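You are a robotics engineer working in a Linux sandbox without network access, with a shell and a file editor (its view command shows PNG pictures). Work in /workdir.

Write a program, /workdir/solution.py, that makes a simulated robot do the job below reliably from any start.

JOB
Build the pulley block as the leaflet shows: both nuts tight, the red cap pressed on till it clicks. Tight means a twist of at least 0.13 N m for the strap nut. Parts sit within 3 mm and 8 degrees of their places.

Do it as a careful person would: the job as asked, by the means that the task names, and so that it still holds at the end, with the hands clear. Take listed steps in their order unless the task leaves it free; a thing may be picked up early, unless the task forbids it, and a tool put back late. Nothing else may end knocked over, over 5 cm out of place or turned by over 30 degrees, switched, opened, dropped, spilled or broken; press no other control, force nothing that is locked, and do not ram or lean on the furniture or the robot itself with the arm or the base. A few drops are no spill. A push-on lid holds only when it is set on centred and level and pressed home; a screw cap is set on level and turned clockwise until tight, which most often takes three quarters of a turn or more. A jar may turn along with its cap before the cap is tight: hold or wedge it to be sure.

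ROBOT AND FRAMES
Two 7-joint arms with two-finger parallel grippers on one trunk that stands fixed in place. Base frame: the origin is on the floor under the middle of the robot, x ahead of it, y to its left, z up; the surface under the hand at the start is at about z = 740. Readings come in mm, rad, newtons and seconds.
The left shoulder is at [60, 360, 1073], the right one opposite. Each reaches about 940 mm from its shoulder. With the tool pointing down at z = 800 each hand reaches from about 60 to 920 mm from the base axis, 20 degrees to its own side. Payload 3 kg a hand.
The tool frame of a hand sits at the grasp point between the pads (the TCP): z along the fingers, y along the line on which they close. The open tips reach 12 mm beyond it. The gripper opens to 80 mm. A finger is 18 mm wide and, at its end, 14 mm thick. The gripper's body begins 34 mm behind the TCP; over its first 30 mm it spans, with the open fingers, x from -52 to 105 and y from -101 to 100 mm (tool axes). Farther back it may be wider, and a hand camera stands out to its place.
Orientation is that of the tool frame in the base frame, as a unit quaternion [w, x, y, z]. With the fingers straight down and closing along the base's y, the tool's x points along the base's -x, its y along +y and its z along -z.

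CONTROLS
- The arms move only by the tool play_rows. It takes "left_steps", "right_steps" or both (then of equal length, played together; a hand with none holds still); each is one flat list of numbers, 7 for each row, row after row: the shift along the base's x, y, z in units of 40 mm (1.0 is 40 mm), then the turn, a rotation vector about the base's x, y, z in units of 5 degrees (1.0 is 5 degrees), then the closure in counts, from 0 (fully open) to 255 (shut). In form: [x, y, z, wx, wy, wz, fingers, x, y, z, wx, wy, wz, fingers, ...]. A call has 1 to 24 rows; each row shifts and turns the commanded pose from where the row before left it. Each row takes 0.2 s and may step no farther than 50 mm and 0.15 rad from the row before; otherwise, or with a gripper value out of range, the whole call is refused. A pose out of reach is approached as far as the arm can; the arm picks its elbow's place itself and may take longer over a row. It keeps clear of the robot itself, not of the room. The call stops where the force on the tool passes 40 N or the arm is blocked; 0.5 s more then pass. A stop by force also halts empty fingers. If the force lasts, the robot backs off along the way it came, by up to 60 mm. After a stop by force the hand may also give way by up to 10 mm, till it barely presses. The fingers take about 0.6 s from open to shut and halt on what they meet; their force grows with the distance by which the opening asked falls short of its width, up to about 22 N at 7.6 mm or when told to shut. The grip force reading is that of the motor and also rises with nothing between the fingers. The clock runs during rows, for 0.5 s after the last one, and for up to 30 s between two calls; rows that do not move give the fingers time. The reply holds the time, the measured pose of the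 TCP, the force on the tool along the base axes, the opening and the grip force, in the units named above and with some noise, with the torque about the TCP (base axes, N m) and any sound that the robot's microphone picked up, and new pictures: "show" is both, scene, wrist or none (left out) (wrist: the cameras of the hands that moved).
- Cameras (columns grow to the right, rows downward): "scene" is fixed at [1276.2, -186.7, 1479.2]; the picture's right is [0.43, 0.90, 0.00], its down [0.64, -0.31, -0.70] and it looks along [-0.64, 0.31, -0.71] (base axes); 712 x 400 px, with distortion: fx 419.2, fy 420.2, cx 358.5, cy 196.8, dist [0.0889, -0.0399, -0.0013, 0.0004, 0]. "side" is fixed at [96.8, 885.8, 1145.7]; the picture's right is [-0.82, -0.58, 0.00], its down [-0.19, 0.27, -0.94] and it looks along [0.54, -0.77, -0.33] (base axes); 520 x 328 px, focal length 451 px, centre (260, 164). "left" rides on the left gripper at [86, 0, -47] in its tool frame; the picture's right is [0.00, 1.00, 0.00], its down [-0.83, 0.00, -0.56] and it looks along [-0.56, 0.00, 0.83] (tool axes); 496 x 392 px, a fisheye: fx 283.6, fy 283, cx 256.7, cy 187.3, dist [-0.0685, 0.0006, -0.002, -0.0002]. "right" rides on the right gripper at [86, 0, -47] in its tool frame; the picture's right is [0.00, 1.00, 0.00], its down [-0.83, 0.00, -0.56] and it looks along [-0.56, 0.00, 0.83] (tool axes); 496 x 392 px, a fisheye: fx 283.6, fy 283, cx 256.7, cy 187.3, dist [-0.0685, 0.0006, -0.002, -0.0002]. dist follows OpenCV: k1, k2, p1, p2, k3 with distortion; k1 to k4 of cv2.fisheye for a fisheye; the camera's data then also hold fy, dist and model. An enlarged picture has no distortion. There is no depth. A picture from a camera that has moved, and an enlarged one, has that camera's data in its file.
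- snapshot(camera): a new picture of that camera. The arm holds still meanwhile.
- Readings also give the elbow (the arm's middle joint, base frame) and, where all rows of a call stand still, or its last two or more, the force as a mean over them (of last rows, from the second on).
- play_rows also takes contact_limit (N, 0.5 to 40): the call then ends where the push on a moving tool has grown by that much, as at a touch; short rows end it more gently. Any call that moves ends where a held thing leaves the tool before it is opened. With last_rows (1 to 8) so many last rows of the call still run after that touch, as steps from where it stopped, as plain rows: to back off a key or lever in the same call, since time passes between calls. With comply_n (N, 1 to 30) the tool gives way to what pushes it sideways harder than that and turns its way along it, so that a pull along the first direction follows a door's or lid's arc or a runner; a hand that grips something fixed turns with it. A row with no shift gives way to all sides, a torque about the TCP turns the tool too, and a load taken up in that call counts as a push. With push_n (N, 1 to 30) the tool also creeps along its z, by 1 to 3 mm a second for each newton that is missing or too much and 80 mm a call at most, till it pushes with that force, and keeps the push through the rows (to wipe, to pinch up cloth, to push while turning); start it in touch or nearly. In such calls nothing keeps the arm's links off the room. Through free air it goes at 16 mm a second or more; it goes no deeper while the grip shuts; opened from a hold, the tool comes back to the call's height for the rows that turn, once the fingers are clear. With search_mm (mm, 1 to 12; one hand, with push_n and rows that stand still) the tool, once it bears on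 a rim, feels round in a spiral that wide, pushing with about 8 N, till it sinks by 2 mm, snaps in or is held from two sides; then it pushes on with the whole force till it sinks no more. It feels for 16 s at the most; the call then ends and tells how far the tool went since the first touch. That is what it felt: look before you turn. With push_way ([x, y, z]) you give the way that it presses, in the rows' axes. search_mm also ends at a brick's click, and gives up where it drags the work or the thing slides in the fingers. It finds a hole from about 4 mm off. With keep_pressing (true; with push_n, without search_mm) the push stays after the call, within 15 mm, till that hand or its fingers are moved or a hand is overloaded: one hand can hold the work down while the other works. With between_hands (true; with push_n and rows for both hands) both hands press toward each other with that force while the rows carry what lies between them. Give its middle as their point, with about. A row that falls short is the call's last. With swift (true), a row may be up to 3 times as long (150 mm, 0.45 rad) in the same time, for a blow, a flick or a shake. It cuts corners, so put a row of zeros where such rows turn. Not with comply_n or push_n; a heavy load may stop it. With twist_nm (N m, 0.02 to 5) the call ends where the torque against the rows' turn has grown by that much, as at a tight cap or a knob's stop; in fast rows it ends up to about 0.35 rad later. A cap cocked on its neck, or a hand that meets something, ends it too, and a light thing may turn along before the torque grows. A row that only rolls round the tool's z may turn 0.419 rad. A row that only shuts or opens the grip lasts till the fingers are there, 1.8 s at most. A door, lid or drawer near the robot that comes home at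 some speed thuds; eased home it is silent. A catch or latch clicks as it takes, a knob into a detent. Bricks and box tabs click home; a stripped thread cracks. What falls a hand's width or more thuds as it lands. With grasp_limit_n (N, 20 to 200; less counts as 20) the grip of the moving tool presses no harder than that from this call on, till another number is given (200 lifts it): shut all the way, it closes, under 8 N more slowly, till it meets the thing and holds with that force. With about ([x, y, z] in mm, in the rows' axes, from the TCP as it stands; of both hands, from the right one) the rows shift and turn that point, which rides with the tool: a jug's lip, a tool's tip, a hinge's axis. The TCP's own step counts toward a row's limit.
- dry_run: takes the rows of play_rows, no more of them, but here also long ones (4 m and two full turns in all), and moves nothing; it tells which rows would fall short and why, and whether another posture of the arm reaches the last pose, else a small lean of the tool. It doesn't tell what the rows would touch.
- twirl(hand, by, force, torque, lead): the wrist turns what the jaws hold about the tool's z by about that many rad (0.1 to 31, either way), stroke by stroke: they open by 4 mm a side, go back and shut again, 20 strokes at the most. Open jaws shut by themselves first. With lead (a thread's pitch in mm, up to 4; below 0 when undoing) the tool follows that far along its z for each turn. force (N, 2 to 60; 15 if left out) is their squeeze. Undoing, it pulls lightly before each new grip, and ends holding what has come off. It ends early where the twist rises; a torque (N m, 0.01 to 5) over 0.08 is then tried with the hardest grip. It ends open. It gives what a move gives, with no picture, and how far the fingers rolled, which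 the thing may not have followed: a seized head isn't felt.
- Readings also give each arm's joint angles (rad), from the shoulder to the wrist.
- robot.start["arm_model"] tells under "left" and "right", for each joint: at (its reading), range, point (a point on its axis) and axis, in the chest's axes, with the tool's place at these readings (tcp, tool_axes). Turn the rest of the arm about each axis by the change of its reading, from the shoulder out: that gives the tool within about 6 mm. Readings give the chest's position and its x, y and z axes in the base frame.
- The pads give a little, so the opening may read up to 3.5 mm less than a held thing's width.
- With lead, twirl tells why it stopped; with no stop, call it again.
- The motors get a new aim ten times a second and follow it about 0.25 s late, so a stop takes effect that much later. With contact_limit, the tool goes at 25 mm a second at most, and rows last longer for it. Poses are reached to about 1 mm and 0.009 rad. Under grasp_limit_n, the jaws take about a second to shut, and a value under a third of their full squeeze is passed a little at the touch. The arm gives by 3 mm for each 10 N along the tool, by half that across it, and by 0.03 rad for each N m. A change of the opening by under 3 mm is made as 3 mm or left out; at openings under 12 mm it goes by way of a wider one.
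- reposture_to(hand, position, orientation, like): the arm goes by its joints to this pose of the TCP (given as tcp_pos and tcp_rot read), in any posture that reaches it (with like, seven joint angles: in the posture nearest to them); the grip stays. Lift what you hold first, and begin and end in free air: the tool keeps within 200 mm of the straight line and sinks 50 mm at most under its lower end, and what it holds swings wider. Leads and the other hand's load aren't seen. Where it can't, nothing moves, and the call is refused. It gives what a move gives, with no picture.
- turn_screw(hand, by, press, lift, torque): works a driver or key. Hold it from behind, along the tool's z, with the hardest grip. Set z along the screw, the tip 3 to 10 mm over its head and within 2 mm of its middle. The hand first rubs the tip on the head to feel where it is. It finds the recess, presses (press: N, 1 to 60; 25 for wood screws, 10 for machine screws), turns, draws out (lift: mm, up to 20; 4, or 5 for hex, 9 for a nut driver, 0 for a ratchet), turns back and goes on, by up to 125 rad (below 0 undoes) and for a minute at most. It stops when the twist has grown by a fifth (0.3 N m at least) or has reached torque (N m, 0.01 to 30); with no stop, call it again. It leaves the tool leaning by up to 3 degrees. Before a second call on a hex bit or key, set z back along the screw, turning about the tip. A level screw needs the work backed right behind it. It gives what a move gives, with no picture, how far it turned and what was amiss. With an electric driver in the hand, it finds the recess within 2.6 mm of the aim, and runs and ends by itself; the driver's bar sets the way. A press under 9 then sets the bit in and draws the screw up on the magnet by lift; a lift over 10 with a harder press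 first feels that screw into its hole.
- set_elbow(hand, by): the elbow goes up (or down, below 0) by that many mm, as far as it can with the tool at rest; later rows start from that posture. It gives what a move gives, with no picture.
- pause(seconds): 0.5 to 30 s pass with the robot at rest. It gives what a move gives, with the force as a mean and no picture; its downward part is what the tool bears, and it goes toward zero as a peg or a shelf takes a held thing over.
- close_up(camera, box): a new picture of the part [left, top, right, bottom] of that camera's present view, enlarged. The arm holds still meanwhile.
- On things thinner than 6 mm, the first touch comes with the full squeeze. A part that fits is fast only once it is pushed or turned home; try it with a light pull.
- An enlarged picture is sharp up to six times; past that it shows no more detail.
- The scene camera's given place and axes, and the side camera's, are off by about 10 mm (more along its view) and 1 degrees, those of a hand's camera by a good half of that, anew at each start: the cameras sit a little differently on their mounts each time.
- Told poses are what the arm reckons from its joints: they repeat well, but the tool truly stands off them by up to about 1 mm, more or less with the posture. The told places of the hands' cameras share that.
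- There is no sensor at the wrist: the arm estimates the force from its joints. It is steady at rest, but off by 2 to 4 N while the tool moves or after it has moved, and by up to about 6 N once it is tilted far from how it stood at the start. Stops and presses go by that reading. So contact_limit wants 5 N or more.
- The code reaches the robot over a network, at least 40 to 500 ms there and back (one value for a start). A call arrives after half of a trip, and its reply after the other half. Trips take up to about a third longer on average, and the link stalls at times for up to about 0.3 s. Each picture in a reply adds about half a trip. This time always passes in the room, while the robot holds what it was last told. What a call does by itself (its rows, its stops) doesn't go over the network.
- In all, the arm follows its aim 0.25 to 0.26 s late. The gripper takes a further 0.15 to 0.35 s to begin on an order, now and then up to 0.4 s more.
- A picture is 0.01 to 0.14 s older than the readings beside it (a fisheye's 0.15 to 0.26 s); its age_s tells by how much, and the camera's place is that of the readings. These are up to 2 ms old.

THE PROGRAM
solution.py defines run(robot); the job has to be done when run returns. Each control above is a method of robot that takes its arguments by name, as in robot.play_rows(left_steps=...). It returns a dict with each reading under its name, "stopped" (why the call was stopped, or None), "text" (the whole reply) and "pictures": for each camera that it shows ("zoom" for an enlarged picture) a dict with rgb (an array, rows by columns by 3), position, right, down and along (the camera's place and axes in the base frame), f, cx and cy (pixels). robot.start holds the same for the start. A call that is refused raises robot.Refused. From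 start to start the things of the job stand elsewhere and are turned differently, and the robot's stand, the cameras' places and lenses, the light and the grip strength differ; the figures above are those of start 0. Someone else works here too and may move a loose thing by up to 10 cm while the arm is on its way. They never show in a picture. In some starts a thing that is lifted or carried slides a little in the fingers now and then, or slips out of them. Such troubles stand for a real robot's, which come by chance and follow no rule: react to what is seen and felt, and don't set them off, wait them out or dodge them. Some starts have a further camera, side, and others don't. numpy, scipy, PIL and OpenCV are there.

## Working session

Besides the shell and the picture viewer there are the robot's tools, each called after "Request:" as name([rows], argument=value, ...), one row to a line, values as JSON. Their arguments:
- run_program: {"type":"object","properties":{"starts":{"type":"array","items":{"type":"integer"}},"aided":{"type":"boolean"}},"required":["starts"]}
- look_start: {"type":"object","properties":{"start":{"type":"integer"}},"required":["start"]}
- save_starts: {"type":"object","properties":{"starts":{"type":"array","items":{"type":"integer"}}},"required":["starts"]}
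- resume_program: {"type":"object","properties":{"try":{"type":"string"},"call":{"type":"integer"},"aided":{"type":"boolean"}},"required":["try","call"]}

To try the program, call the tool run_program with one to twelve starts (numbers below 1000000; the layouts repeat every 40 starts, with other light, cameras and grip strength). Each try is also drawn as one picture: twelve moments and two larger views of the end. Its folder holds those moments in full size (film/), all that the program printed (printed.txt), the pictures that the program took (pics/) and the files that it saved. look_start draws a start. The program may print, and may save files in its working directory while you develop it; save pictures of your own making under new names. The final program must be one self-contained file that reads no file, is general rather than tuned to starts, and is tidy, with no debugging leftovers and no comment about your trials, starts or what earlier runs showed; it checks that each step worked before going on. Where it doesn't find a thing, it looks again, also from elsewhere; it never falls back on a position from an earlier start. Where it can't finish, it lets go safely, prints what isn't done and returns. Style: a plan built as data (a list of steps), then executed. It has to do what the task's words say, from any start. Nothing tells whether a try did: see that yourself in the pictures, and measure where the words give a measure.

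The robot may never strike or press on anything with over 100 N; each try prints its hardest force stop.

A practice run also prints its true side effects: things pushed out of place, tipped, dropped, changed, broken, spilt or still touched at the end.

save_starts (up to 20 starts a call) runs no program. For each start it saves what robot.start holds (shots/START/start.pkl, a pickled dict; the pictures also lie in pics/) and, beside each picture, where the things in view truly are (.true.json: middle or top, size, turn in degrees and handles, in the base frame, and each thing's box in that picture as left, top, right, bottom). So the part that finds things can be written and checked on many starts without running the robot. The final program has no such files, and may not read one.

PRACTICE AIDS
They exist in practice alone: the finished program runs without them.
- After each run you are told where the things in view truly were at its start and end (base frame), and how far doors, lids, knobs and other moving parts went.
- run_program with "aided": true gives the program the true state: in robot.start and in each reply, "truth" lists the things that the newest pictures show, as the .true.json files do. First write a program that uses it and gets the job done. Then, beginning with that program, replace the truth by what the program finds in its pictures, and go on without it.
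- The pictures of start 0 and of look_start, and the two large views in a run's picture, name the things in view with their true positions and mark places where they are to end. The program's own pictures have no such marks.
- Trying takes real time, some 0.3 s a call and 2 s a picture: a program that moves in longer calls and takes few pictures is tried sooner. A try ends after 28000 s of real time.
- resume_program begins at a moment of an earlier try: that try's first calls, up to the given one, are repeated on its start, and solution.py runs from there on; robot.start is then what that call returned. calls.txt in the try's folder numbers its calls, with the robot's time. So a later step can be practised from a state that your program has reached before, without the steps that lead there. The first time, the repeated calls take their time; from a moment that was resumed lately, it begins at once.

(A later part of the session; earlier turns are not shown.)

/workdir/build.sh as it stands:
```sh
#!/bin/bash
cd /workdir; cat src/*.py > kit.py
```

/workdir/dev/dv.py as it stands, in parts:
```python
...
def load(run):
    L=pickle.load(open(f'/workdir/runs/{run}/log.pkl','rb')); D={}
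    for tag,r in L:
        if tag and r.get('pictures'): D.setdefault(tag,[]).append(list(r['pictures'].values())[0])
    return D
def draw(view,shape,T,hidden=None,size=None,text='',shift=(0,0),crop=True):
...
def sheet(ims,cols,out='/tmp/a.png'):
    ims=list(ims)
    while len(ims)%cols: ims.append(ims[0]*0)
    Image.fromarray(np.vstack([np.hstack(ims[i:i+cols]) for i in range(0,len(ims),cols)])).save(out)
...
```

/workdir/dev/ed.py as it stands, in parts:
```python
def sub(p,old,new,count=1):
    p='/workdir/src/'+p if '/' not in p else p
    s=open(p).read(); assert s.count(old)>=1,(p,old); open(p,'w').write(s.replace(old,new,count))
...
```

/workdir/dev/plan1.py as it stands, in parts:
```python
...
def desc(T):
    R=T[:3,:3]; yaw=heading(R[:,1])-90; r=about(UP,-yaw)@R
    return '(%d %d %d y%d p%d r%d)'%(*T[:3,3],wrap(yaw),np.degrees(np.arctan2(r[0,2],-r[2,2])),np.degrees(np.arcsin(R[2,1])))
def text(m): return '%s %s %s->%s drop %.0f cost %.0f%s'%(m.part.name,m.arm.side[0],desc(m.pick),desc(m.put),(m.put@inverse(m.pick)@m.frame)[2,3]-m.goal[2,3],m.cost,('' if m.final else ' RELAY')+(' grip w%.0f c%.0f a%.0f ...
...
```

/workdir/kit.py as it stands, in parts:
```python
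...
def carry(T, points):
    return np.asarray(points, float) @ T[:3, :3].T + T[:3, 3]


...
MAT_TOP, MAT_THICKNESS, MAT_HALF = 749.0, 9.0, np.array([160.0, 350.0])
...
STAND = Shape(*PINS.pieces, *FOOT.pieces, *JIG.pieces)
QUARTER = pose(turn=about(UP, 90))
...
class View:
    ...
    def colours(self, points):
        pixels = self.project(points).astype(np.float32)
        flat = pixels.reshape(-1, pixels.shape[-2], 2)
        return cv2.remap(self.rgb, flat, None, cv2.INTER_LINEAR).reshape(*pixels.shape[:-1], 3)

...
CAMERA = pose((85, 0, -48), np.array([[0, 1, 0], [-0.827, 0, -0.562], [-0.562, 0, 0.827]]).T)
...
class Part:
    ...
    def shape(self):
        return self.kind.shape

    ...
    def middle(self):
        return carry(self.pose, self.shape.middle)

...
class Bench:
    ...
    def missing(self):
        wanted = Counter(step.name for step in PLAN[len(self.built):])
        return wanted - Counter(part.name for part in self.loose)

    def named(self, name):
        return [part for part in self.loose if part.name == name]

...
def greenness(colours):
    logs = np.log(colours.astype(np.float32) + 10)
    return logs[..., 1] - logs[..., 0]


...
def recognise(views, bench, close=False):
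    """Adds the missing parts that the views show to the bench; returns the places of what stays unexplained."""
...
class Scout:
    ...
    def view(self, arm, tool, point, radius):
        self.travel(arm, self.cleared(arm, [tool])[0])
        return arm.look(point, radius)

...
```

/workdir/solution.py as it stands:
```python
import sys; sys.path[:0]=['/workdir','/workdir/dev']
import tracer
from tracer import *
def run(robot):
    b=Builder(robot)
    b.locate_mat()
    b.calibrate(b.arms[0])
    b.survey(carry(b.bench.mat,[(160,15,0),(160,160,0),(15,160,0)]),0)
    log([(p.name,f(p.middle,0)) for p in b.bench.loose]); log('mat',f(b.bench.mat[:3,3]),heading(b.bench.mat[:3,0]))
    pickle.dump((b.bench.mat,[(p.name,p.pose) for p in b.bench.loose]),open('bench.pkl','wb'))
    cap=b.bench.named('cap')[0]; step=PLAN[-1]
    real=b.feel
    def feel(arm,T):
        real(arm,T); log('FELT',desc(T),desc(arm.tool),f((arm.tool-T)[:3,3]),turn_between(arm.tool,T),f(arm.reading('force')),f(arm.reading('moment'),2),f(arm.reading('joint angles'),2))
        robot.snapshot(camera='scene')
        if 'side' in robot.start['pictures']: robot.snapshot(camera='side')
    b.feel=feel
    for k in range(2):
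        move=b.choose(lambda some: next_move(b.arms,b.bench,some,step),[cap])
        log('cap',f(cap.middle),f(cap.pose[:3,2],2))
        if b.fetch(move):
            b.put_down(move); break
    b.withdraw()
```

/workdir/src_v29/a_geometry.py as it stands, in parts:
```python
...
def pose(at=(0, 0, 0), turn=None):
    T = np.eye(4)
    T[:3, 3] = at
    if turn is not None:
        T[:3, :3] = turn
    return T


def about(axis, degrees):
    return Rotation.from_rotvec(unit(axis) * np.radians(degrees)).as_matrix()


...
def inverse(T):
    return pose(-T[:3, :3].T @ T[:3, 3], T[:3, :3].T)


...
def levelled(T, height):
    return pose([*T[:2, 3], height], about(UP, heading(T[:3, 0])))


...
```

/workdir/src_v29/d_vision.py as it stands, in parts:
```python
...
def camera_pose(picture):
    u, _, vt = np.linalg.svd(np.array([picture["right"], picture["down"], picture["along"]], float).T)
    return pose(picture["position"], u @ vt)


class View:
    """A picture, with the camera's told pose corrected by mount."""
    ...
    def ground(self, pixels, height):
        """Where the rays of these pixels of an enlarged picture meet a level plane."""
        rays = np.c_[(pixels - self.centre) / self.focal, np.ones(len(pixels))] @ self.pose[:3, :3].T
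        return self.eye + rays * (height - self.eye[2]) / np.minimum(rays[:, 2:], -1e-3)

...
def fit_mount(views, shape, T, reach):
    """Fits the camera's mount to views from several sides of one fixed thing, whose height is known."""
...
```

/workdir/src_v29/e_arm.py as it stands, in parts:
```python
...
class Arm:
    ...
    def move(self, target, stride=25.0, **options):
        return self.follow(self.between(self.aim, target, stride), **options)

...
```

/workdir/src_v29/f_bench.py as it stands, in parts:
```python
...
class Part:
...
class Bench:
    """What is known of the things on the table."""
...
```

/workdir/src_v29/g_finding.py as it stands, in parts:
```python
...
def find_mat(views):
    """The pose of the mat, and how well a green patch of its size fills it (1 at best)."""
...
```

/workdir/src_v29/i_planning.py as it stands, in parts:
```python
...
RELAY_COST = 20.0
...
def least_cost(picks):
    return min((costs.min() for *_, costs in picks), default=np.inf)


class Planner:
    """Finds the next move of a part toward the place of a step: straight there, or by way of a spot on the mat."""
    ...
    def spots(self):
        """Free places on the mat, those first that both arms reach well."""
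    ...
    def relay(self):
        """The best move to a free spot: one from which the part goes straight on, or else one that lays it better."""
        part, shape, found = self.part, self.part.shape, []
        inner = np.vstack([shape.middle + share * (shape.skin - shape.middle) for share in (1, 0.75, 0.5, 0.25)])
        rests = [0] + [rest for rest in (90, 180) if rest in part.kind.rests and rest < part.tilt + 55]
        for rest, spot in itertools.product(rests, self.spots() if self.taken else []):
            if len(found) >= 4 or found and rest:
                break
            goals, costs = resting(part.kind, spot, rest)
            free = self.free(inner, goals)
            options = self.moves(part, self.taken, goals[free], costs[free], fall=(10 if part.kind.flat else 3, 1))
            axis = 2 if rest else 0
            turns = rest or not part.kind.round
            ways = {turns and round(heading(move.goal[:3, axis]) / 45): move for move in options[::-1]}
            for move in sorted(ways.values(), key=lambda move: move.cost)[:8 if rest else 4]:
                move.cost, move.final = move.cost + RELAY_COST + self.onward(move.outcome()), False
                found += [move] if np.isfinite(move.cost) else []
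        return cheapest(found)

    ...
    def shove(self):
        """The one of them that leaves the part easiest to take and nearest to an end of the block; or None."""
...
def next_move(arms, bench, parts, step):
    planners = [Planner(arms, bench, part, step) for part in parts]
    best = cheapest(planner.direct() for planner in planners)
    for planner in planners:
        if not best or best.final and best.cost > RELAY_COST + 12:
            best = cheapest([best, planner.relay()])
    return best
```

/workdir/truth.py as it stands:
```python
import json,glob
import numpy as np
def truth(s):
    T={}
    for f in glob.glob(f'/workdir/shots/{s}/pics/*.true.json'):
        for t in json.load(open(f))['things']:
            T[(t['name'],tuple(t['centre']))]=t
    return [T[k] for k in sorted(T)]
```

```bash
cd /workdir; cp dev/safe_040.py solution.py; cat runs/041_start121/trace.txt | cut -c1-260; ls runs/041_start121/pics | tr '\n' ' '
```

```text
  13   18.9 mount sup 0.65 [665.2 -49.7 749.1] 90.2 [-1.5 1.0 4.3]
  20   33.3      seen bush 0.77 [614 122 756] tilt 0 pic 8
  20   33.3      seen cap 0.72 [847 26 742] tilt 90 pic 9
  20   33.3      seen small eye 0.26 [880 -47 748] tilt 16 pic 9
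  20   33.3      seen nut 0.36 [866 189 751] tilt 90 pic 7
  20   33.3      seen strap 0.74 [781 -48 751] tilt 0 pic 9
  20   33.3      seen strap 0.74 [781 -48 751] tilt 0 pic 9
  20   33.3      seen strap 0.74 [781 -48 751] tilt 0 pic 9
  20   33.3      seen spacer 0.78 [773 201 757] tilt 0 pic 8
  20   33.3      seen strap 0.20 [861 143 741] tilt 22 pic 7
  22   47.0      seen strap 0.72 [777 -49 751] tilt 0 pic 10
  22   47.0      seen spacer 0.31 [815 -14 766] tilt 46 pic 10
  25   61.6      seen washer 0.32 [853 176 750] tilt 51 pic 11
  25   61.6      seen sheave 0.16 [867 182 776] tilt 90 pic 11
  25   61.6      seen spacer 0.19 [853 148 751] tilt 48 pic 11
  25   61.6      seen nut 0.40 [911 193 751] tilt 90 pic 11
  25   61.6      seen washer 0.21 [819 190 760] tilt 69 pic 11
  28   85.3      seen bush 0.29 [864 -14 750] tilt 43 pic 12
  28   85.3      seen bush 0.23 [834 7 760] tilt 43 pic 12
  31   98.2      seen spacer 0.44 [866 180 750] tilt 82 pic 13
  31   98.2      seen nut 0.32 [950 201 751] tilt 69 pic 13
  31   98.2      seen bush 0.23 [876 167 749] tilt 81 pic 13
  31   98.2 survey done; missing {'bush': 2, 'sheave': 3, 'spacer': 3, 'cheek': 3, 'small eye': 1, 'large eye': 1, 'nut': 2, 'washer': 1} cpu 56
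  31   98.2 [('bush', '[614 122 756]'), ('cap', '[847 26 742]'), ('strap', '[781 -48 751]'), ('spacer', '[773 201 757]')]
  31   98.2 mat [665.2 -49.7 749.0] 0.18006243288635593
  33  109.9      fit examine cap pic 14 sup 0.73 d [-5.7 -0.6 7.5] rot [0.1 -1.7 0.7]
  33  109.9      fit examine cap pic 14 sup 0.68 d [-2.4 -0.0 -0.1] rot [0.3 -0.4 0.1]
  33  109.9      fit examine cap pic 14 sup 0.75 d [-5.9 -0.6 2.5] rot [-0.9 88.3 0.7]
  33  109.9      fit examine cap pic 14 sup 0.68 d [-2.1 -0.2 -0.3] rot [0.1 -0.5 0.1]
  35  113.7      fit examine cap pic 15 sup 0.71 d [-0.2 -0.6 0.6] rot [0.4 -1.6 0.2]
  35  113.7      fit examine cap pic 15 sup 0.67 d [-2.2 -0.0 -0.2] rot [-0.1 -0.4 0.0]
  35  113.7      fit examine cap pic 15 sup 0.72 d [-0.2 -0.6 2.8] rot [-0.1 88.4 1.8]
  35  113.7      fit examine cap pic 15 sup 0.67 d [-2.2 -0.0 -0.3] rot [-0.3 -0.4 0.0]
  35  113.7 cap [842.1 25.1 749.6] [1.00 0.02 0.00]
  38  119.1      fit there cap pic 16 sup 0.61 d [-0.7 0.4 0.5] rot [0.6 -1.3 0.2]
  39  121.3     play_rows l {'contact_limit': 7.0} tcp [839.3 25.5 755.5] F [-0.2 2.2 1.7] w 28.1    
  39  121.3 FELT (839 25 755 y1 p24 r0) (839 25 755 y1 p24 r0) [0.0 0.4 -0.5] 0.2101515433527566 [-0.2 2.2 1.7] [-0.18 -0.22 0.05] [0.66 1.41 -0.48 0.81 0.38 0.63 0.40]
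  40  122.6      shut to 18.1
  40  122.6   take cap l (839 25 755 y1 p24 r0)->(546 -123 765 y-120 p17 r0) drop 0 cost 63 RELAY sh 1.0 st 709 w 18.1 g 24 
  43  131.1     play_rows l {'contact_limit': 7.0} tcp [546.6 -123.4 767.4] F [-2.3 0.5 6.5] w 18.1    
  43  131.1 FELT (546 -123 765 y-119 p17 r0) (546 -123 767 y-119 p17 r0) [-0.2 -0.1 2.2] 0.47600751741130204 [-2.3 0.5 6.5] [0.03 -0.42 0.14] [0.61 0.84 0.15 1.66 0.32 0.60 -1.65]
000_left.json 000_left.png 000_right.json 000_right.png 000_scene.json 000_scene.png 000_side.json 000_side.png 004_zoom.json 004_zoom.png 006_zoom.json 006_zoom.png 008_zoom.json 008_zoom.png 011_zoom.json 011_zoom.png 013_zoom.json 013_zoom.png 016_zoom.json 016_zoom.png 019_zoom.json 019_zoom.png 021_zoom.json 021_zoom.png 025_zoom.json 025_zoom.png 028_zoom.json 028_zoom.png 032_zoom.json 032_zoom.png 036_zoom.json 036_zoom.png 040_zoom.json 040_zoom.png 043_zoom.json 043_zoom.png 045_zoom.json 045_zoom.png 049_zoom.json 049_zoom.png 051_scene.json 051_scene.png 052_side.json 052_side.png 058_scene.json 058_scene.png 059_side.json 059_side.png 
```

```bash
cd /workdir && cat > dev/t121.py <<'EOF'
from plan1 import *
mat,parts=pickle.load(open('/workdir/runs/041_start121/bench.pkl','rb'))
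b=Bench(mat); b.built=PLAN[:-1]
for x in (840,842,844):
    Rm=about(UP,1)@about((0,1,0),90)
    cap=Part('cap',pose(np.array([x,25.1,749.6])-Rm@CAP.middle,Rm)); b.loose=[cap]
    pl=Planner(arms,b,cap,PLAN[-1])
    for arm,grip,poses,frames,costs in pl.taken:
        o=np.argsort(costs)
        print(x,arm.side,grip.width,grip.aside,len(poses),[(desc(poses[k]),round(costs[k])) for k in o[:5]])
    m=next_move(arms,b,[cap],PLAN[-1]); print(text(m))
    t=time.time(); s=pl.shove(); print('shove',s and (s[0].side,desc(s[1]),s[2]),time.time()-t)
print([a.shoulder for a in arms])
EOF
./py dev/t121.py; grep -n "chest" -r runs/041_start121/*.txt | head
```

```text
840 left 19 0 23 [('(835 25 755 y-179 p-36 r0)', 9), ('(837 25 755 y1 p24 r0)', 10), ('(838 25 757 y-179 p-36 r0)', 10), ('(834 25 755 y1 p24 r0)', 11), ('(836 25 755 y-179 p-29 r0)', 12)]
840 right 19 0 5 [('(836 25 755 y-179 p-29 r0)', 17), ('(833 24 755 y-179 p-29 r0)', 17), ('(831 24 757 y-179 p-29 r0)', 22), ('(839 23 762 y1 p24 r14)', 33), ('(842 22 762 y1 p24 r14)', 38)]
840 left 19 -14 20 [('(838 39 757 y-179 p-36 r0)', 18), ('(836 39 755 y-179 p-29 r0)', 20), ('(837 11 755 y1 p24 r0)', 21), ('(840 39 758 y-179 p-36 r0)', 21), ('(834 11 755 y1 p24 r0)', 21)]
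840 left 19 14 23 [('(837 39 756 y1 p18 r0)', 15), ('(836 11 755 y-179 p-36 r0)', 17), ('(836 39 755 y1 p24 r0)', 17), ('(840 39 757 y1 p18 r0)', 18), ('(838 11 757 y-179 p-36 r0)', 18)]
840 right 19 14 5 [('(836 11 755 y-179 p-29 r0)', 22), ('(834 10 755 y-179 p-29 r0)', 23), ('(839 11 758 y-179 p-29 r0)', 25), ('(831 10 757 y-179 p-29 r0)', 28), ('(841 11 761 y-179 p-29 r0)', 35)]
cap r (841 11 761 y-179 p-29 r0)->(587 30 770 y-59 p-8 r0) drop 0 cost 103 RELAY grip w19 c8 a14 sh 0.6 st 714
shove ('left', '(835 47 755 y0 p24 r0)', array([-0.52, 30.  ,  0.  ])) 0.4087803363800049
842 left 19 0 21 [('(837 25 755 y-179 p-36 r0)', 9), ('(835 24 755 y-179 p-36 r0)', 10), ('(840 25 757 y-179 p-36 r0)', 10), ('(839 25 755 y1 p24 r0)', 11), ('(836 25 755 y1 p24 r0)', 11)]
842 right 19 0 3 [('(835 24 755 y-179 p-29 r0)', 19), ('(833 24 755 y-179 p-29 r0)', 19), ('(841 23 762 y1 p24 r14)', 34)]
842 left 19 -14 20 [('(837 39 755 y-179 p-36 r0)', 17), ('(840 39 757 y-179 p-36 r0)', 18), ('(838 39 755 y-179 p-29 r0)', 20), ('(842 39 758 y-179 p-36 r0)', 21), ('(835 38 755 y-179 p-29 r0)', 22)]
842 left 19 14 22 [('(839 39 756 y1 p18 r0)', 16), ('(836 39 755 y1 p18 r0)', 16), ('(838 11 755 y-179 p-36 r0)', 17), ('(838 39 755 y1 p24 r0)', 18), ('(835 10 755 y-179 p-36 r0)', 18)]
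842 right 19 14 4 [('(838 11 755 y-179 p-29 r0)', 23), ('(836 10 755 y-179 p-29 r0)', 24), ('(833 10 755 y-179 p-29 r0)', 24), ('(841 11 761 y-179 p-29 r0)', 32)]
cap l (837 25 755 y-179 p-36 r0)->(591 112 765 y-59 p-29 r0) drop 0 cost 64 RELAY sh 1.0 st 690
shove ('left', '(837 47 755 y0 p24 r0)', array([-0.52, 30.  ,  0.  ])) 0.395587682723999
844 left 19 0 22 [('(839 25 755 y-179 p-36 r0)', 9), ('(837 24 755 y-179 p-36 r0)', 10), ('(842 25 757 y-179 p-36 r0)', 10), ('(841 25 755 y1 p24 r0)', 11), ('(840 25 758 y-179 p-29 r0)', 12)]
844 right 19 0 1 [('(835 24 755 y-179 p-29 r0)', 20)]
844 left 19 -14 21 [('(839 39 755 y-179 p-36 r0)', 17), ('(842 39 757 y-179 p-36 r0)', 18), ('(840 39 758 y-179 p-29 r0)', 20), ('(844 39 758 y-179 p-36 r0)', 21), ('(837 38 755 y-179 p-29 r0)', 22)]
844 left 19 14 21 [('(840 11 755 y-179 p-36 r0)', 17), ('(841 39 756 y1 p18 r0)', 17), ('(838 39 755 y1 p18 r0)', 17), ('(840 39 755 y1 p24 r0)', 18), ('(837 10 755 y-179 p-36 r0)', 18)]
844 right 19 14 3 [('(838 10 755 y-179 p-29 r0)', 24), ('(835 10 755 y-179 p-29 r0)', 25), ('(840 11 761 y-179 p-29 r0)', 40)]
cap l (839 25 755 y-179 p-36 r0)->(591 112 765 y-59 p-29 r0) drop 0 cost 64 RELAY sh 1.0 st 692
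shove ('left', '(839 47 755 y0 p24 r0)', array([-0.52, 30.  ,  0.  ])) 0.430450439453125
[array([  59.96,  360.02, 1073.  ]), array([  60.24, -359.98, 1073.  ])]
```

View /workdir/runs/041_start121/pics/052_side.png

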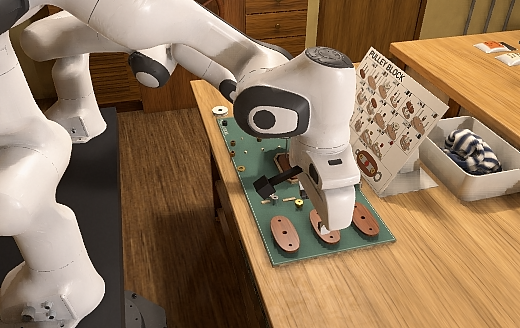

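```bash
cd /workdir && cat dev/ed.py && cat > /tmp/e.py <<'EOF'
from ed import *
sub('i_planning.py','''        for rest, spot in itertools.product(rests, self.spots() if self.taken else []):
            if len(found) >= 4 or found and rest:
                break
''','''        for rest, spot in itertools.product(rests, self.spots() if self.taken else []):
            fair = sum(move.cost < least_cost(self.taken) + 2 * RELAY_COST + 25 for move in found)
            if fair >= (1 if rest else 4):
                break
''')
EOF
cp /tmp/e.py dev/e.py && ./py dev/e.py && ./build.sh && time ./py dev/t121.py | grep "^cap"
cat > dev/t122.py <<'EOF'
from plan1 import *
import json
run='040_start122'
def pics_of(run):
    fs=sorted(glob.glob(f'/workdir/runs/{run}/pics/*_zoom.json'),key=lambda p:int(p.split('/')[-1].split('_')[0]))
    return [json.load(open(p))|dict(rgb=np.array(Image.open(p[:-4]+'png').convert('RGB'))) for p in fs]
def start_pic(run,s): return json.load(open(f'/workdir/runs/{run}/pics/000_{s}.json'))|dict(rgb=np.array(Image.open(f'/workdir/runs/{run}/pics/000_{s}.png').convert('RGB')))
def calib(run,P):
    mat,fill=find_mat([View(start_pic(run,s)) for s in('left','right')]); b=Bench(mat); mounts=[]
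    for k in(0,6):
        fit=fit_mount([View(p) for p in P[k:k+6]],STAND,b.base,26); mounts.append(fit.mount); b=Bench(levelled(fit.pose@inverse(QUARTER),MAT_TOP))
    return b,mounts
if __name__=='__main__':
    P=pics_of(run); b,mounts=calib(run,P); print(b.mat[:3,3],len(P))
    pickle.dump((b.mat,mounts),open('/tmp/c122.pkl','wb'))
    for n,p in enumerate(P):
        if n>=105 or 12<=n<45:
            v=View(p); tool=camera_pose(p)@inverse(CAMERA); print(n+1,desc(tool),v.ground(v.size[None]/2,756)[0].round(),round(p['f']))
EOF
./py dev/t122.py
```

```text
def sub(p,old,new,count=1):
    p='/workdir/src/'+p if '/' not in p else p
    s=open(p).read(); assert s.count(old)>=1,(p,old); open(p,'w').write(s.replace(old,new,count))
def between(p,a,b,new):
    """replace from marker a up to (not including) marker b"""
    p='/workdir/src/'+p if '/' not in p else p
    s=open(p).read(); i=s.index(a); j=s.index(b,i+1) if b else len(s); open(p,'w').write(s[:i]+new+s[j:])
cap l (835 25 755 y-179 p-36 r0)->(591 112 765 y-59 p-29 r0) drop 0 cost 64 RELAY sh 1.0 st 688
cap l (837 25 755 y-179 p-36 r0)->(591 112 765 y-59 p-29 r0) drop 0 cost 64 RELAY sh 1.0 st 690
cap l (839 25 755 y-179 p-36 r0)->(591 112 765 y-59 p-29 r0) drop 0 cost 64 RELAY sh 1.0 st 692
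[615.17   0.36 749.  ] 210
13 (483 -424 907 y0 p10 r0) [ 472. -412.  756.] 414
14 (595 -419 907 y0 p9 r0) [ 625. -416.  756.] 498
15 (740 -418 907 y0 p9 r0) [ 770. -417.  756.] 498
16 (740 -274 906 y0 p9 r0) [ 770. -272.  756.] 498
17 (594 -274 906 y0 p9 r0) [ 624. -271.  756.] 498
18 (476 -269 907 y0 p9 r0) [ 470. -277.  756.] 424
19 (449 -129 907 y0 p9 r0) [ 480. -127.  756.] 498
20 (594 -129 907 y0 p9 r0) [ 624. -126.  756.] 498
21 (739 -129 907 y0 p10 r0) [ 769. -126.  756.] 501
22 (738 15 907 y0 p9 r0) [761.  19. 756.] 514
23 (593 15 907 y0 p9 r0) [615.  18. 756.] 512
24 (447 15 907 y0 p9 r0) [471.  18. 756.] 514
25 (447 160 907 y0 p9 r0) [471. 163. 756.] 516
26 (592 160 907 y0 p9 r0) [617. 162. 756.] 517
27 (737 160 907 y0 p9 r0) [762. 163. 756.] 514
28 (737 305 907 y0 p10 r0) [761. 308. 756.] 516
29 (592 305 907 y0 p10 r0) [615. 309. 756.] 515
30 (483 300 908 y0 p10 r0) [468. 312. 756.] 431
31 (474 456 907 y0 p10 r0) [463. 449. 756.] 442
32 (592 450 907 y0 p10 r0) [615. 453. 756.] 516
33 (737 450 907 y0 p10 r0) [760. 453. 756.] 516
34 (744 -9 848 y-28 p0 r0) [726.   5. 756.] 632
35 (762 215 865 y-52 p-23 r0) [733. 262. 756.] 810
36 (724 397 819 y3 p-24 r0) [665. 397. 756.] 628
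37 (503 232 845 y-16 p0 r0) [481. 241. 756.] 625
38 (724 1 850 y89 p0 r0) [725.  15. 756.] 538
39 (725 0 788 y89 p0 r0) [721.  49. 756.] 326
40 (472 42 847 y90 p0 r0) [471.  55. 756.] 1620
41 (473 42 785 y90 p0 r0) [471.  62. 756.] 1350
42 (615 0 897 y75 p0 r0) [685. 314. 756.] 1002
43 (615 0 897 y75 p0 r0) [630.  80. 756.] 560
44 (636 13 869 y32 p0 r0) [625.  10. 756.] 1147
45 (731 260 848 y-60 p0 r0) [736. 260. 756.] 948
106 (553 300 849 y-45 p0 r0) [558. 298. 756.] 1639
107 (554 300 785 y-45 p0 r0) [560. 298. 756.] 1413
108 (672 60 898 y-74 p0 r0) [ 738. -155.  756.] 1098
109 (672 60 898 y-74 p0 r0) [ 574. -124.  756.] 600
110 (615 44 893 y-74 p0 r0) [627.   6. 756.] 1178
111 (468 255 850 y0 p-42 r0) [469. 258. 756.] 1690
112 (477 274 849 y55 p0 r0) [465. 260. 756.] 1452
113 (467 232 848 y-84 p0 r0) [467. 251. 756.] 1454
114 (468 249 787 y0 p-35 r0) [469. 254. 756.] 1425
115 (469 250 850 y0 p-35 r0) [469. 253. 756.] 1731
116 (468 238 907 y0 p10 r0) [450. 259. 756.] 420
117 (479 339 845 y-2 p0 r0) [454. 344. 756.] 623
118 (465 336 851 y0 p-36 r0) [465. 339. 756.] 1725
119 (470 357 849 y66 p0 r0) [461. 341. 756.] 1450
120 (468 313 848 y-73 p0 r0) [464. 334. 756.] 1450
121 (471 340 786 y0 p-47 r0) [468. 342. 756.] 1412
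122 (470 339 850 y0 p-47 r0) [470. 342. 756.] 1652
123 (474 361 848 y67 p0 r0) [464. 344. 756.] 1462
124 (473 316 848 y-73 p0 r0) [468. 337. 756.] 1462
125 (488 337 847 y-3 p0 r0) [468. 342. 756.] 1448
126 (474 361 847 y67 p0 r0) [464. 343. 756.] 1448
127 (473 317 848 y-72 p0 r0) [468. 337. 756.] 1448
128 (488 337 847 y-2 p0 r0) [469. 341. 756.] 1462
129 (473 360 848 y66 p0 r0) [464. 344. 756.] 1464
130 (472 316 848 y-73 p0 r0) [468. 337. 756.] 1462
131 (463 338 851 y-179 p-35 r0) [451. 338. 756.] 1657
132 (434 332 847 y130 p0 r0) [459. 350. 756.] 1427
133 (474 309 847 y-10 p0 r0) [478. 343. 756.] 1410
134 (464 329 849 y-179 p-39 r0) [456. 328. 756.] 1598
135 (441 327 848 y129 p0 r0) [462. 341. 756.] 1412
136 (481 305 849 y-10 p0 r0) [483. 332. 756.] 1423
137 (463 335 849 y-179 p-37 r0) [456. 334. 756.] 1639
138 (438 330 848 y129 p0 r0) [462. 347. 756.] 1429
139 (478 307 848 y-10 p0 r0) [484. 339. 756.] 1413
140 (463 335 853 y-179 p28 r0) [454. 333. 756.] 1263
141 (486 331 907 y0 p9 r0) [461. 342. 756.] 404
142 (483 285 846 y-9 p0 r0) [460. 291. 756.] 631
143 (484 321 845 y-5 p0 r0) [458. 327. 756.] 622
144 (465 326 851 y0 p-37 r0) [466. 329. 756.] 1713
145 (472 347 849 y65 p0 r0) [461. 332. 756.] 1464
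146 (468 303 849 y-74 p0 r0) [465. 324. 756.] 1458
147 (483 321 907 y0 p10 r0) [459. 334. 756.] 403
148 (484 284 845 y-10 p0 r0) [460. 290. 756.] 627
149 (485 297 848 y-8 p0 r0) [466. 303. 756.] 1450
150 (473 323 849 y61 p0 r0) [462. 306. 756.] 1448
151 (465 279 848 y-78 p0 r0) [465. 298. 756.] 1464
152 (465 303 851 y0 p-37 r0) [466. 305. 756.] 1713
153 (473 323 849 y61 p0 r0) [462. 307. 756.] 1448
154 (467 279 849 y-78 p0 r0) [465. 299. 756.] 1446
155 (482 293 907 y0 p10 r0) [458. 310. 756.] 400
156 (482 243 844 y-15 p0 r0) [460. 252. 756.] 624
157 (466 256 851 y0 p-37 r0) [466. 258. 756.] 1722
158 (475 274 849 y55 p0 r0) [463. 260. 756.] 1464
159 (464 232 848 y-84 p0 r0) [464. 251. 756.] 1454
160 (469 243 907 y0 p10 r0) [450. 263. 756.] 414
161 (483 261 845 y-13 p0 r0) [460. 268. 756.] 623
162 (485 280 849 y-10 p0 r0) [466. 285. 756.] 1450
163 (473 304 848 y59 p0 r0) [462. 289. 756.] 1450
164 (466 261 849 y-80 p0 r0) [464. 281. 756.] 1450
165 (468 284 850 y0 p-37 r0) [467. 287. 756.] 1746
166 (475 304 845 y59 p0 r0) [463. 288. 756.] 1450
167 (469 262 845 y-80 p0 r0) [466. 283. 756.] 1452
168 (470 279 787 y0 p-44 r0) [468. 282. 756.] 1412
169 (469 280 850 y0 p-45 r0) [468. 282. 756.] 1663
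170 (476 299 848 y58 p0 r0) [465. 284. 756.] 1450
171 (467 255 848 y-81 p0 r0) [467. 276. 756.] 1441
172 (469 279 850 y0 p-44 r0) [469. 282. 756.] 1690
173 (476 299 848 y58 p0 r0) [465. 283. 756.] 1450
174 (467 255 848 y-81 p0 r0) [467. 276. 756.] 1450
175 (475 268 907 y0 p10 r0) [455. 287. 756.] 411
176 (483 313 845 y-6 p0 r0) [459. 318. 756.] 628
177 (483 266 845 y-12 p0 r0) [459. 273. 756.] 635
178 (465 284 851 y0 p-37 r0) [466. 287. 756.] 1710
179 (473 304 848 y59 p0 r0) [462. 289. 756.] 1452
180 (465 261 848 y-80 p0 r0) [464. 280. 756.] 1454
181 (469 279 787 y0 p-43 r0) [468. 283. 756.] 1404
182 (468 280 850 y0 p-44 r0) [468. 282. 756.] 1690
183 (476 299 847 y58 p0 r0) [464. 284. 756.] 1452
184 (467 256 847 y-81 p0 r0) [467. 276. 756.] 1452
185 (476 268 907 y0 p9 r0) [455. 286. 756.] 412
186 (483 271 844 y-11 p0 r0) [459. 278. 756.] 628
187 (468 285 850 y0 p-31 r0) [467. 287. 756.] 1779
188 (476 305 843 y59 p0 r0) [463. 287. 756.] 1460
189 (468 263 843 y-80 p0 r0) [466. 283. 756.] 1471
190 (469 279 787 y0 p-45 r0) [468. 282. 756.] 1413
191 (469 280 850 y0 p-45 r0) [468. 282. 756.] 1663
192 (476 299 847 y58 p0 r0) [464. 284. 756.] 1452
193 (467 255 847 y-81 p0 r0) [467. 276. 756.] 1462
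194 (476 268 907 y0 p9 r0) [455. 287. 756.] 412
195 (484 312 845 y-6 p0 r0) [459. 318. 756.] 622
196 (483 266 845 y-12 p0 r0) [459. 274. 756.] 627
197 (465 284 849 y0 p-13 r0) [467. 287. 756.] 1761
198 (476 305 843 y59 p0 r0) [464. 287. 756.] 1433
199 (467 261 843 y-80 p0 r0) [466. 283. 756.] 1464
200 (467 280 787 y179 p26 r0) [444. 278. 756.] 1334
201 (468 279 850 y179 p26 r0) [458. 278. 756.] 1305
202 (476 270 907 y0 p9 r0) [455. 288. 756.] 412
203 (484 268 845 y-12 p0 r0) [460. 274. 756.] 627
204 (466 319 850 y0 p-38 r0) [466. 321. 756.] 1713
205 (472 339 849 y64 p0 r0) [462. 323. 756.] 1468
206 (469 297 848 y-75 p0 r0) [464. 315. 756.] 1468
207 (469 318 786 y-179 p24 r0) [449. 316. 756.] 1344
208 (469 318 849 y-179 p24 r0) [460. 317. 756.] 1346
209 (475 338 847 y63 p0 r0) [465. 322. 756.] 1468
210 (471 294 846 y-75 p0 r0) [468. 316. 756.] 1444
real	0m4.287s
user	0m7.369s
sys	0m0.423s
```

```bash
cd /workdir && cat > dev/t122b.py <<'EOF'
from t122 import *
import kit
P=pics_of(run); mat,mounts=pickle.load(open('/tmp/c122.pkl','rb')); b=Bench(mat)
views=[View(P[k],mounts[0]) for k in(0,3)]+[View(P[k],mounts[1]) for k in(6,9)]+[View(P[k],mounts[1 if k<21 else 0]) for k in range(12,33)]
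for v,n in zip(views,[1,4,7,10]+list(range(13,34))): v.n=n
real=kit.identify; ims=[]
def stats(view,part):
    inner = carry(part.pose, part.shape.skin + 0.12 * (part.shape.middle - part.shape.skin))
    c=view.colours(inner[None])[0]; g=greenness(c)
    return np.median(c,0),np.percentile(g,[25,50,75,90]).round(2),round((g>0.1).mean(),2)
def ident(view,point,bench,close):
    r=real(view,point,bench,close); print(view.n,r.name,'%.2f'%r.score,r.middle.round(),round(r.tilt),*stats(view,r))
    if r.name=='spacer' and r.score>.45: ims.append(draw(view,r.shape,r.pose,size=200,text='%d %.2f'%(view.n,r.score)))
    return r
kit.identify=ident
pl=recognise(views,b); print(np.round(pl)); print(b.missing())
for k in range(33,37):
    v=View(P[k],mounts[0]); v.n=k+1; recognise([v],b,close=True); print(b.missing())
print([(p.name,p.middle.round(),round(p.score,2)) for p in b.named('spacer')])
sheet(ims,6)
EOF
./py dev/t122b.py
```

```text
30 strap 0.33 [462. 295. 753.] 8 [111. 139. 120.] [0.   0.11 0.2  0.22] 0.51
30 large eye 0.46 [481. 243. 757.] 0 [ 98. 123. 108.] [0.13 0.2  0.22 0.23] 0.81
30 strap 0.33 [463. 295. 751.] 0 [109.  137.  118.5] [0.   0.08 0.18 0.22] 0.46
24 small eye 0.74 [491. -10. 755.] 10 [113.5 112.  100.5] [-0.06 -0.04  0.05  0.24] 0.23
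22 nut 0.73 [784.  27. 750.] 10 [124.  90.  32.] [-0.31 -0.28 -0.21 -0.07] 0.02
19 large eye 0.65 [491. -79. 755.] 6 [190.5 177.5 162. ] [-0.08 -0.06 -0.01  0.07] 0.08
25 bush 0.80 [465. 110. 756.] 0 [84.  58.  26.5] [-0.37 -0.29 -0.24 -0.11] 0.0
27 bush 0.72 [763. 168. 756.] 0 [54.5 49.5 26. ] [-0.29 -0.1  -0.02  0.  ] 0.0
30 large eye 0.46 [480. 239. 757.] 1 [ 99. 125. 109.] [0.11 0.18 0.22 0.23] 0.76
24 bush 0.81 [472.  42. 756.] 0 [60.  52.  25.5] [-0.27 -0.22 -0.11 -0.05] 0.0
30 strap 0.33 [461. 295. 754.] 9 [111.  138.  119.5] [0.   0.12 0.2  0.22] 0.52
18 bush 0.00 [ 456. -338.  757.] 90 [108.  129.  107.5] [-0.01  0.14  0.18  0.19] 0.55
13 spacer 0.26 [ 456. -345.  758.] 90 [ 94.  112.5  94. ] [-0.36  0.09  0.18  0.2 ] 0.5
16 cheek 0.75 [ 720. -268.  760.] 0 [166.5  96.5  57. ] [-0.52 -0.5  -0.46 -0.36] 0.0
25 bush 0.20 [399. 168. 755.] 90 [52. 33. 13.] [-0.4  -0.3  -0.2  -0.15] 0.0
28 sheave 0.82 [732. 261. 756.] 0 [209.5 193.5 172. ] [-0.11 -0.08 -0.07 -0.05] 0.0
1 strap 0.78 [725.   1. 759.] 0 [142.5 133.  120. ] [-0.06 -0.05 -0.03  0.14] 0.14
1 strap 0.78 [725.   1. 759.] 0 [142.5 133.  120. ] [-0.06 -0.05 -0.03  0.14] 0.14
29 spacer 0.74 [554. 301. 757.] 0 [73.  70.5 67. ] [-0.04 -0.04 -0.02  0.05] 0.0
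25 bush 0.27 [399. 171. 755.] 90 [52. 32. 13.] [-0.4  -0.3  -0.18 -0.11] 0.0
30 spacer 0.78 [511. 311. 756.] 0 [75.  71.5 67.5] [-0.04 -0.03  0.11  0.14] 0.31
24 nut 0.26 [401.  68. 744.] 90 [51. 34. 14.] [-0.4  -0.36 -0.22 -0.13] 0.0
25 washer 0.79 [537. 156. 751.] 0 [239.  197.5  98. ] [-0.17 -0.14 -0.09 -0.05] 0.0
7 strap 0.79 [725.  -0. 759.] 0 [169.5 155.  137.5] [-0.09 -0.08 -0.05  0.14] 0.14
15 spacer 0.27 [ 757. -347.  758.] 90 [103. 124. 102.] [0.06 0.17 0.19 0.2 ] 0.69
1 strap 0.78 [725.   1. 759.] 0 [142.5 133.  120. ] [-0.06 -0.05 -0.03  0.14] 0.14
16 nut 0.79 [ 819. -290.  748.] 0 [158.5  93.   23.5] [-0.51 -0.45 -0.1  -0.  ] 0.0
28 cap 0.00 [751. 337. 758.] 90 [116. 147. 128.] [0.21 0.22 0.22 0.23] 0.95
4 cap 0.71 [674. -23. 757.] 0 [157.5  62.5  52. ] [-1.02 -0.89 -0.72 -0.42] 0.0
30 spacer 0.84 [501. 235. 756.] 0 [51.  49.5 46. ] [-0.04 -0.02  0.13  0.16] 0.35
24 bush 0.27 [399.  65. 755.] 90 [51.5 33.  14. ] [-0.39 -0.31 -0.16 -0.09] 0.0
31 nut 0.18 [405. 497. 752.] 96 [52.5 31.  11. ] [-0.49 -0.42 -0.38 -0.28] 0.0
29 sheave 0.75 [732. 261. 756.] 0 [239. 238. 223.] [-0.01  0.    0.02  0.02] 0.0
17 cheek 0.76 [ 615. -268.  760.] 0 [160.  95.  60.] [-0.51 -0.49 -0.45 -0.41] 0.0
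32 sheave 0.72 [666. 394. 747.] 0 [249. 254. 249.] [0.02 0.02 0.02 0.02] 0.0
32 sheave 0.72 [666. 394. 747.] 0 [249. 254. 249.] [0.02 0.02 0.02 0.02] 0.0
29 sheave 0.72 [666. 394. 747.] 0 [239. 244. 236.] [0.01 0.02 0.02 0.02] 0.0
16 bush 0.00 [ 756. -351.  757.] 90 [222. 169. 105.] [-0.26 -0.26 -0.24  0.08] 0.09
13 nut 0.19 [ 412. -480.  751.] 90 [139.5  99.   56. ] [-0.42 -0.33 -0.31 -0.29] 0.0
18 cheek 0.76 [ 510. -268.  760.] 0 [170.  101.5  64.5] [-0.52 -0.48 -0.45 -0.4 ] 0.0
25 large eye 0.48 [480. 239. 757.] 0 [ 99. 121. 106.] [0.12 0.2  0.22 0.23] 0.79
14 spacer 0.14 [ 714. -349.  748.] 90 [115.5 113.5  90. ] [-0.25  0.02  0.15  0.18] 0.36
28 cap 0.16 [820. 203. 750.] 84 [192. 173. 152.] [-0.1  -0.09 -0.09 -0.08] 0.0
26 sheave 0.77 [595. 229. 756.] 0 [243. 249. 244.] [0.02 0.02 0.02 0.03] 0.0
19 spacer 0.23 [ 400. -149.  750.] 84 [46. 28. 14.] [-0.41 -0.34 -0.03  0.01] 0.0
28 spacer 0.16 [689. 353. 749.] 90 [88. 65. 37.] [-0.33 -0.32  0.08  0.15] 0.21
17 bush 0.00 [ 682. -353.  748.] 90 [190. 142.  87.] [-0.28 -0.27 -0.22  0.07] 0.09
14 cheek 0.00 [ 743. -297.  743.] 0 [90.5 72.5 40. ] [-0.26  0.    0.06  0.17] 0.19
19 bush 0.21 [401. -60. 741.] 90 [38. 26. 10.] [-0.41 -0.36 -0.16 -0.07] 0.0
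14 bush 0.15 [ 657. -348.  749.] 90 [123.  116.5  94.5] [-0.25  0.01  0.16  0.19] 0.38
15 bush 0.26 [ 760. -348.  749.] 90 [125.5 120.   97. ] [-0.27  0.01  0.18  0.19] 0.39
32 sheave 0.72 [666. 394. 747.] 0 [249. 254. 249.] [0.02 0.02 0.02 0.02] 0.0
24 bush 0.26 [398. -45. 757.] 90 [48. 30. 15.] [-0.37 -0.3   0.    0.04] 0.03
13 spacer 0.16 [ 597. -348.  747.] 90 [120.5 115.   93. ] [-0.25  0.02  0.14  0.17] 0.32
29 bush 0.32 [742. 352. 757.] 90 [206. 166. 113.] [-0.22 -0.21  0.05  0.17] 0.17
18 bush 0.00 [ 597. -355.  748.] 90 [203.5 159.  101.5] [-0.27 -0.26 -0.13  0.06] 0.07
18 nut 0.15 [ 411. -332.  766.] 98 [199.5 148.   90. ] [-0.37 -0.28 -0.27 -0.26] 0.0
30 bush 0.16 [412. 369. 749.] 84 [180.  137.5  86. ] [-0.34 -0.26 -0.23 -0.22] 0.0
13 nut 0.19 [ 397. -393.  751.] 90 [50. 26.  6.] [-0.51 -0.48 -0.46 -0.43] 0.0
13 nut 0.19 [ 403. -428.  751.] 90 [47. 26.  7.] [-0.51 -0.46 -0.42 -0.36] 0.0
30 small eye 0.21 [636. 381. 747.] 7 [113.   95.5  74.5] [-0.25 -0.23 -0.17 -0.13] 0.0
13 cap 0.00 [ 616. -355.  749.] 90 [148.5 122.   91. ] [-0.26 -0.25 -0.21  0.03] 0.08
13 nut 0.17 [ 402. -352.  751.] 90 [39. 20.  4.] [-0.54 -0.49 -0.43 -0.34] 0.0
[[ 725.    1.  759.]
 [ 732.  261.  756.]
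 [ 666.  394.  747.]
 [ 480.  239.  757.]
 [ 461.  287.  756.]
 [ 457.  343.  756.]
 [ 461.  317.  756.]
 [ 756.  343.  756.]
 [ 396.  180.  747.]
 [ 396.   75.  747.]
 [ 764. -347.  756.]
 [ 457. -348.  747.]
 [ 745. -362.  747.]
 [ 396.  -57.  747.]
 [ 395. -160.  747.]
 [ 616.  359.  747.]
 [ 400. -386.  747.]
 [ 399. -431.  747.]
 [ 403. -467.  747.]
 [ 401.  500.  747.]
 [ 392. -351.  747.]
 [ 699.  354.  747.]
 [ 815.  207.  747.]
 [ 403.  373.  747.]
 [ 588. -364.  747.]
 [ 643. -363.  747.]
 [ 700. -363.  747.]]
Counter({'spacer': 1})
Counter({'spacer': 1})
Counter({'spacer': 1})
36 nut 0.21 [643. 365. 752.] 99 [91. 63. 33.] [-0.34 -0.33 -0.32 -0.31] 0.0
36 sheave 0.62 [666. 393. 752.] 10 [154. 137. 115.] [-0.12 -0.1  -0.08 -0.07] 0.0
36 spacer 0.16 [654. 359. 756.] 74 [85.5 59.  31. ] [-0.34 -0.33 -0.32 -0.3 ] 0.0
Counter({'spacer': 1})
37 large eye 0.31 [485. 248. 756.] 5 [49.5 61.  52. ] [0.04 0.16 0.19 0.2 ] 0.62
37 spacer 0.56 [464. 255. 759.] 72 [53.5 64.5 55. ] [-0.01  0.15  0.19  0.2 ] 0.57
Counter()
[('spacer', array([554., 301., 757.]), np.float64(0.74)), ('spacer', array([511., 311., 756.]), np.float64(0.78)), ('spacer', array([501., 235., 756.]), np.float64(0.84)), ('spacer', array([464., 255., 759.]), np.float64(0.56))]
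```

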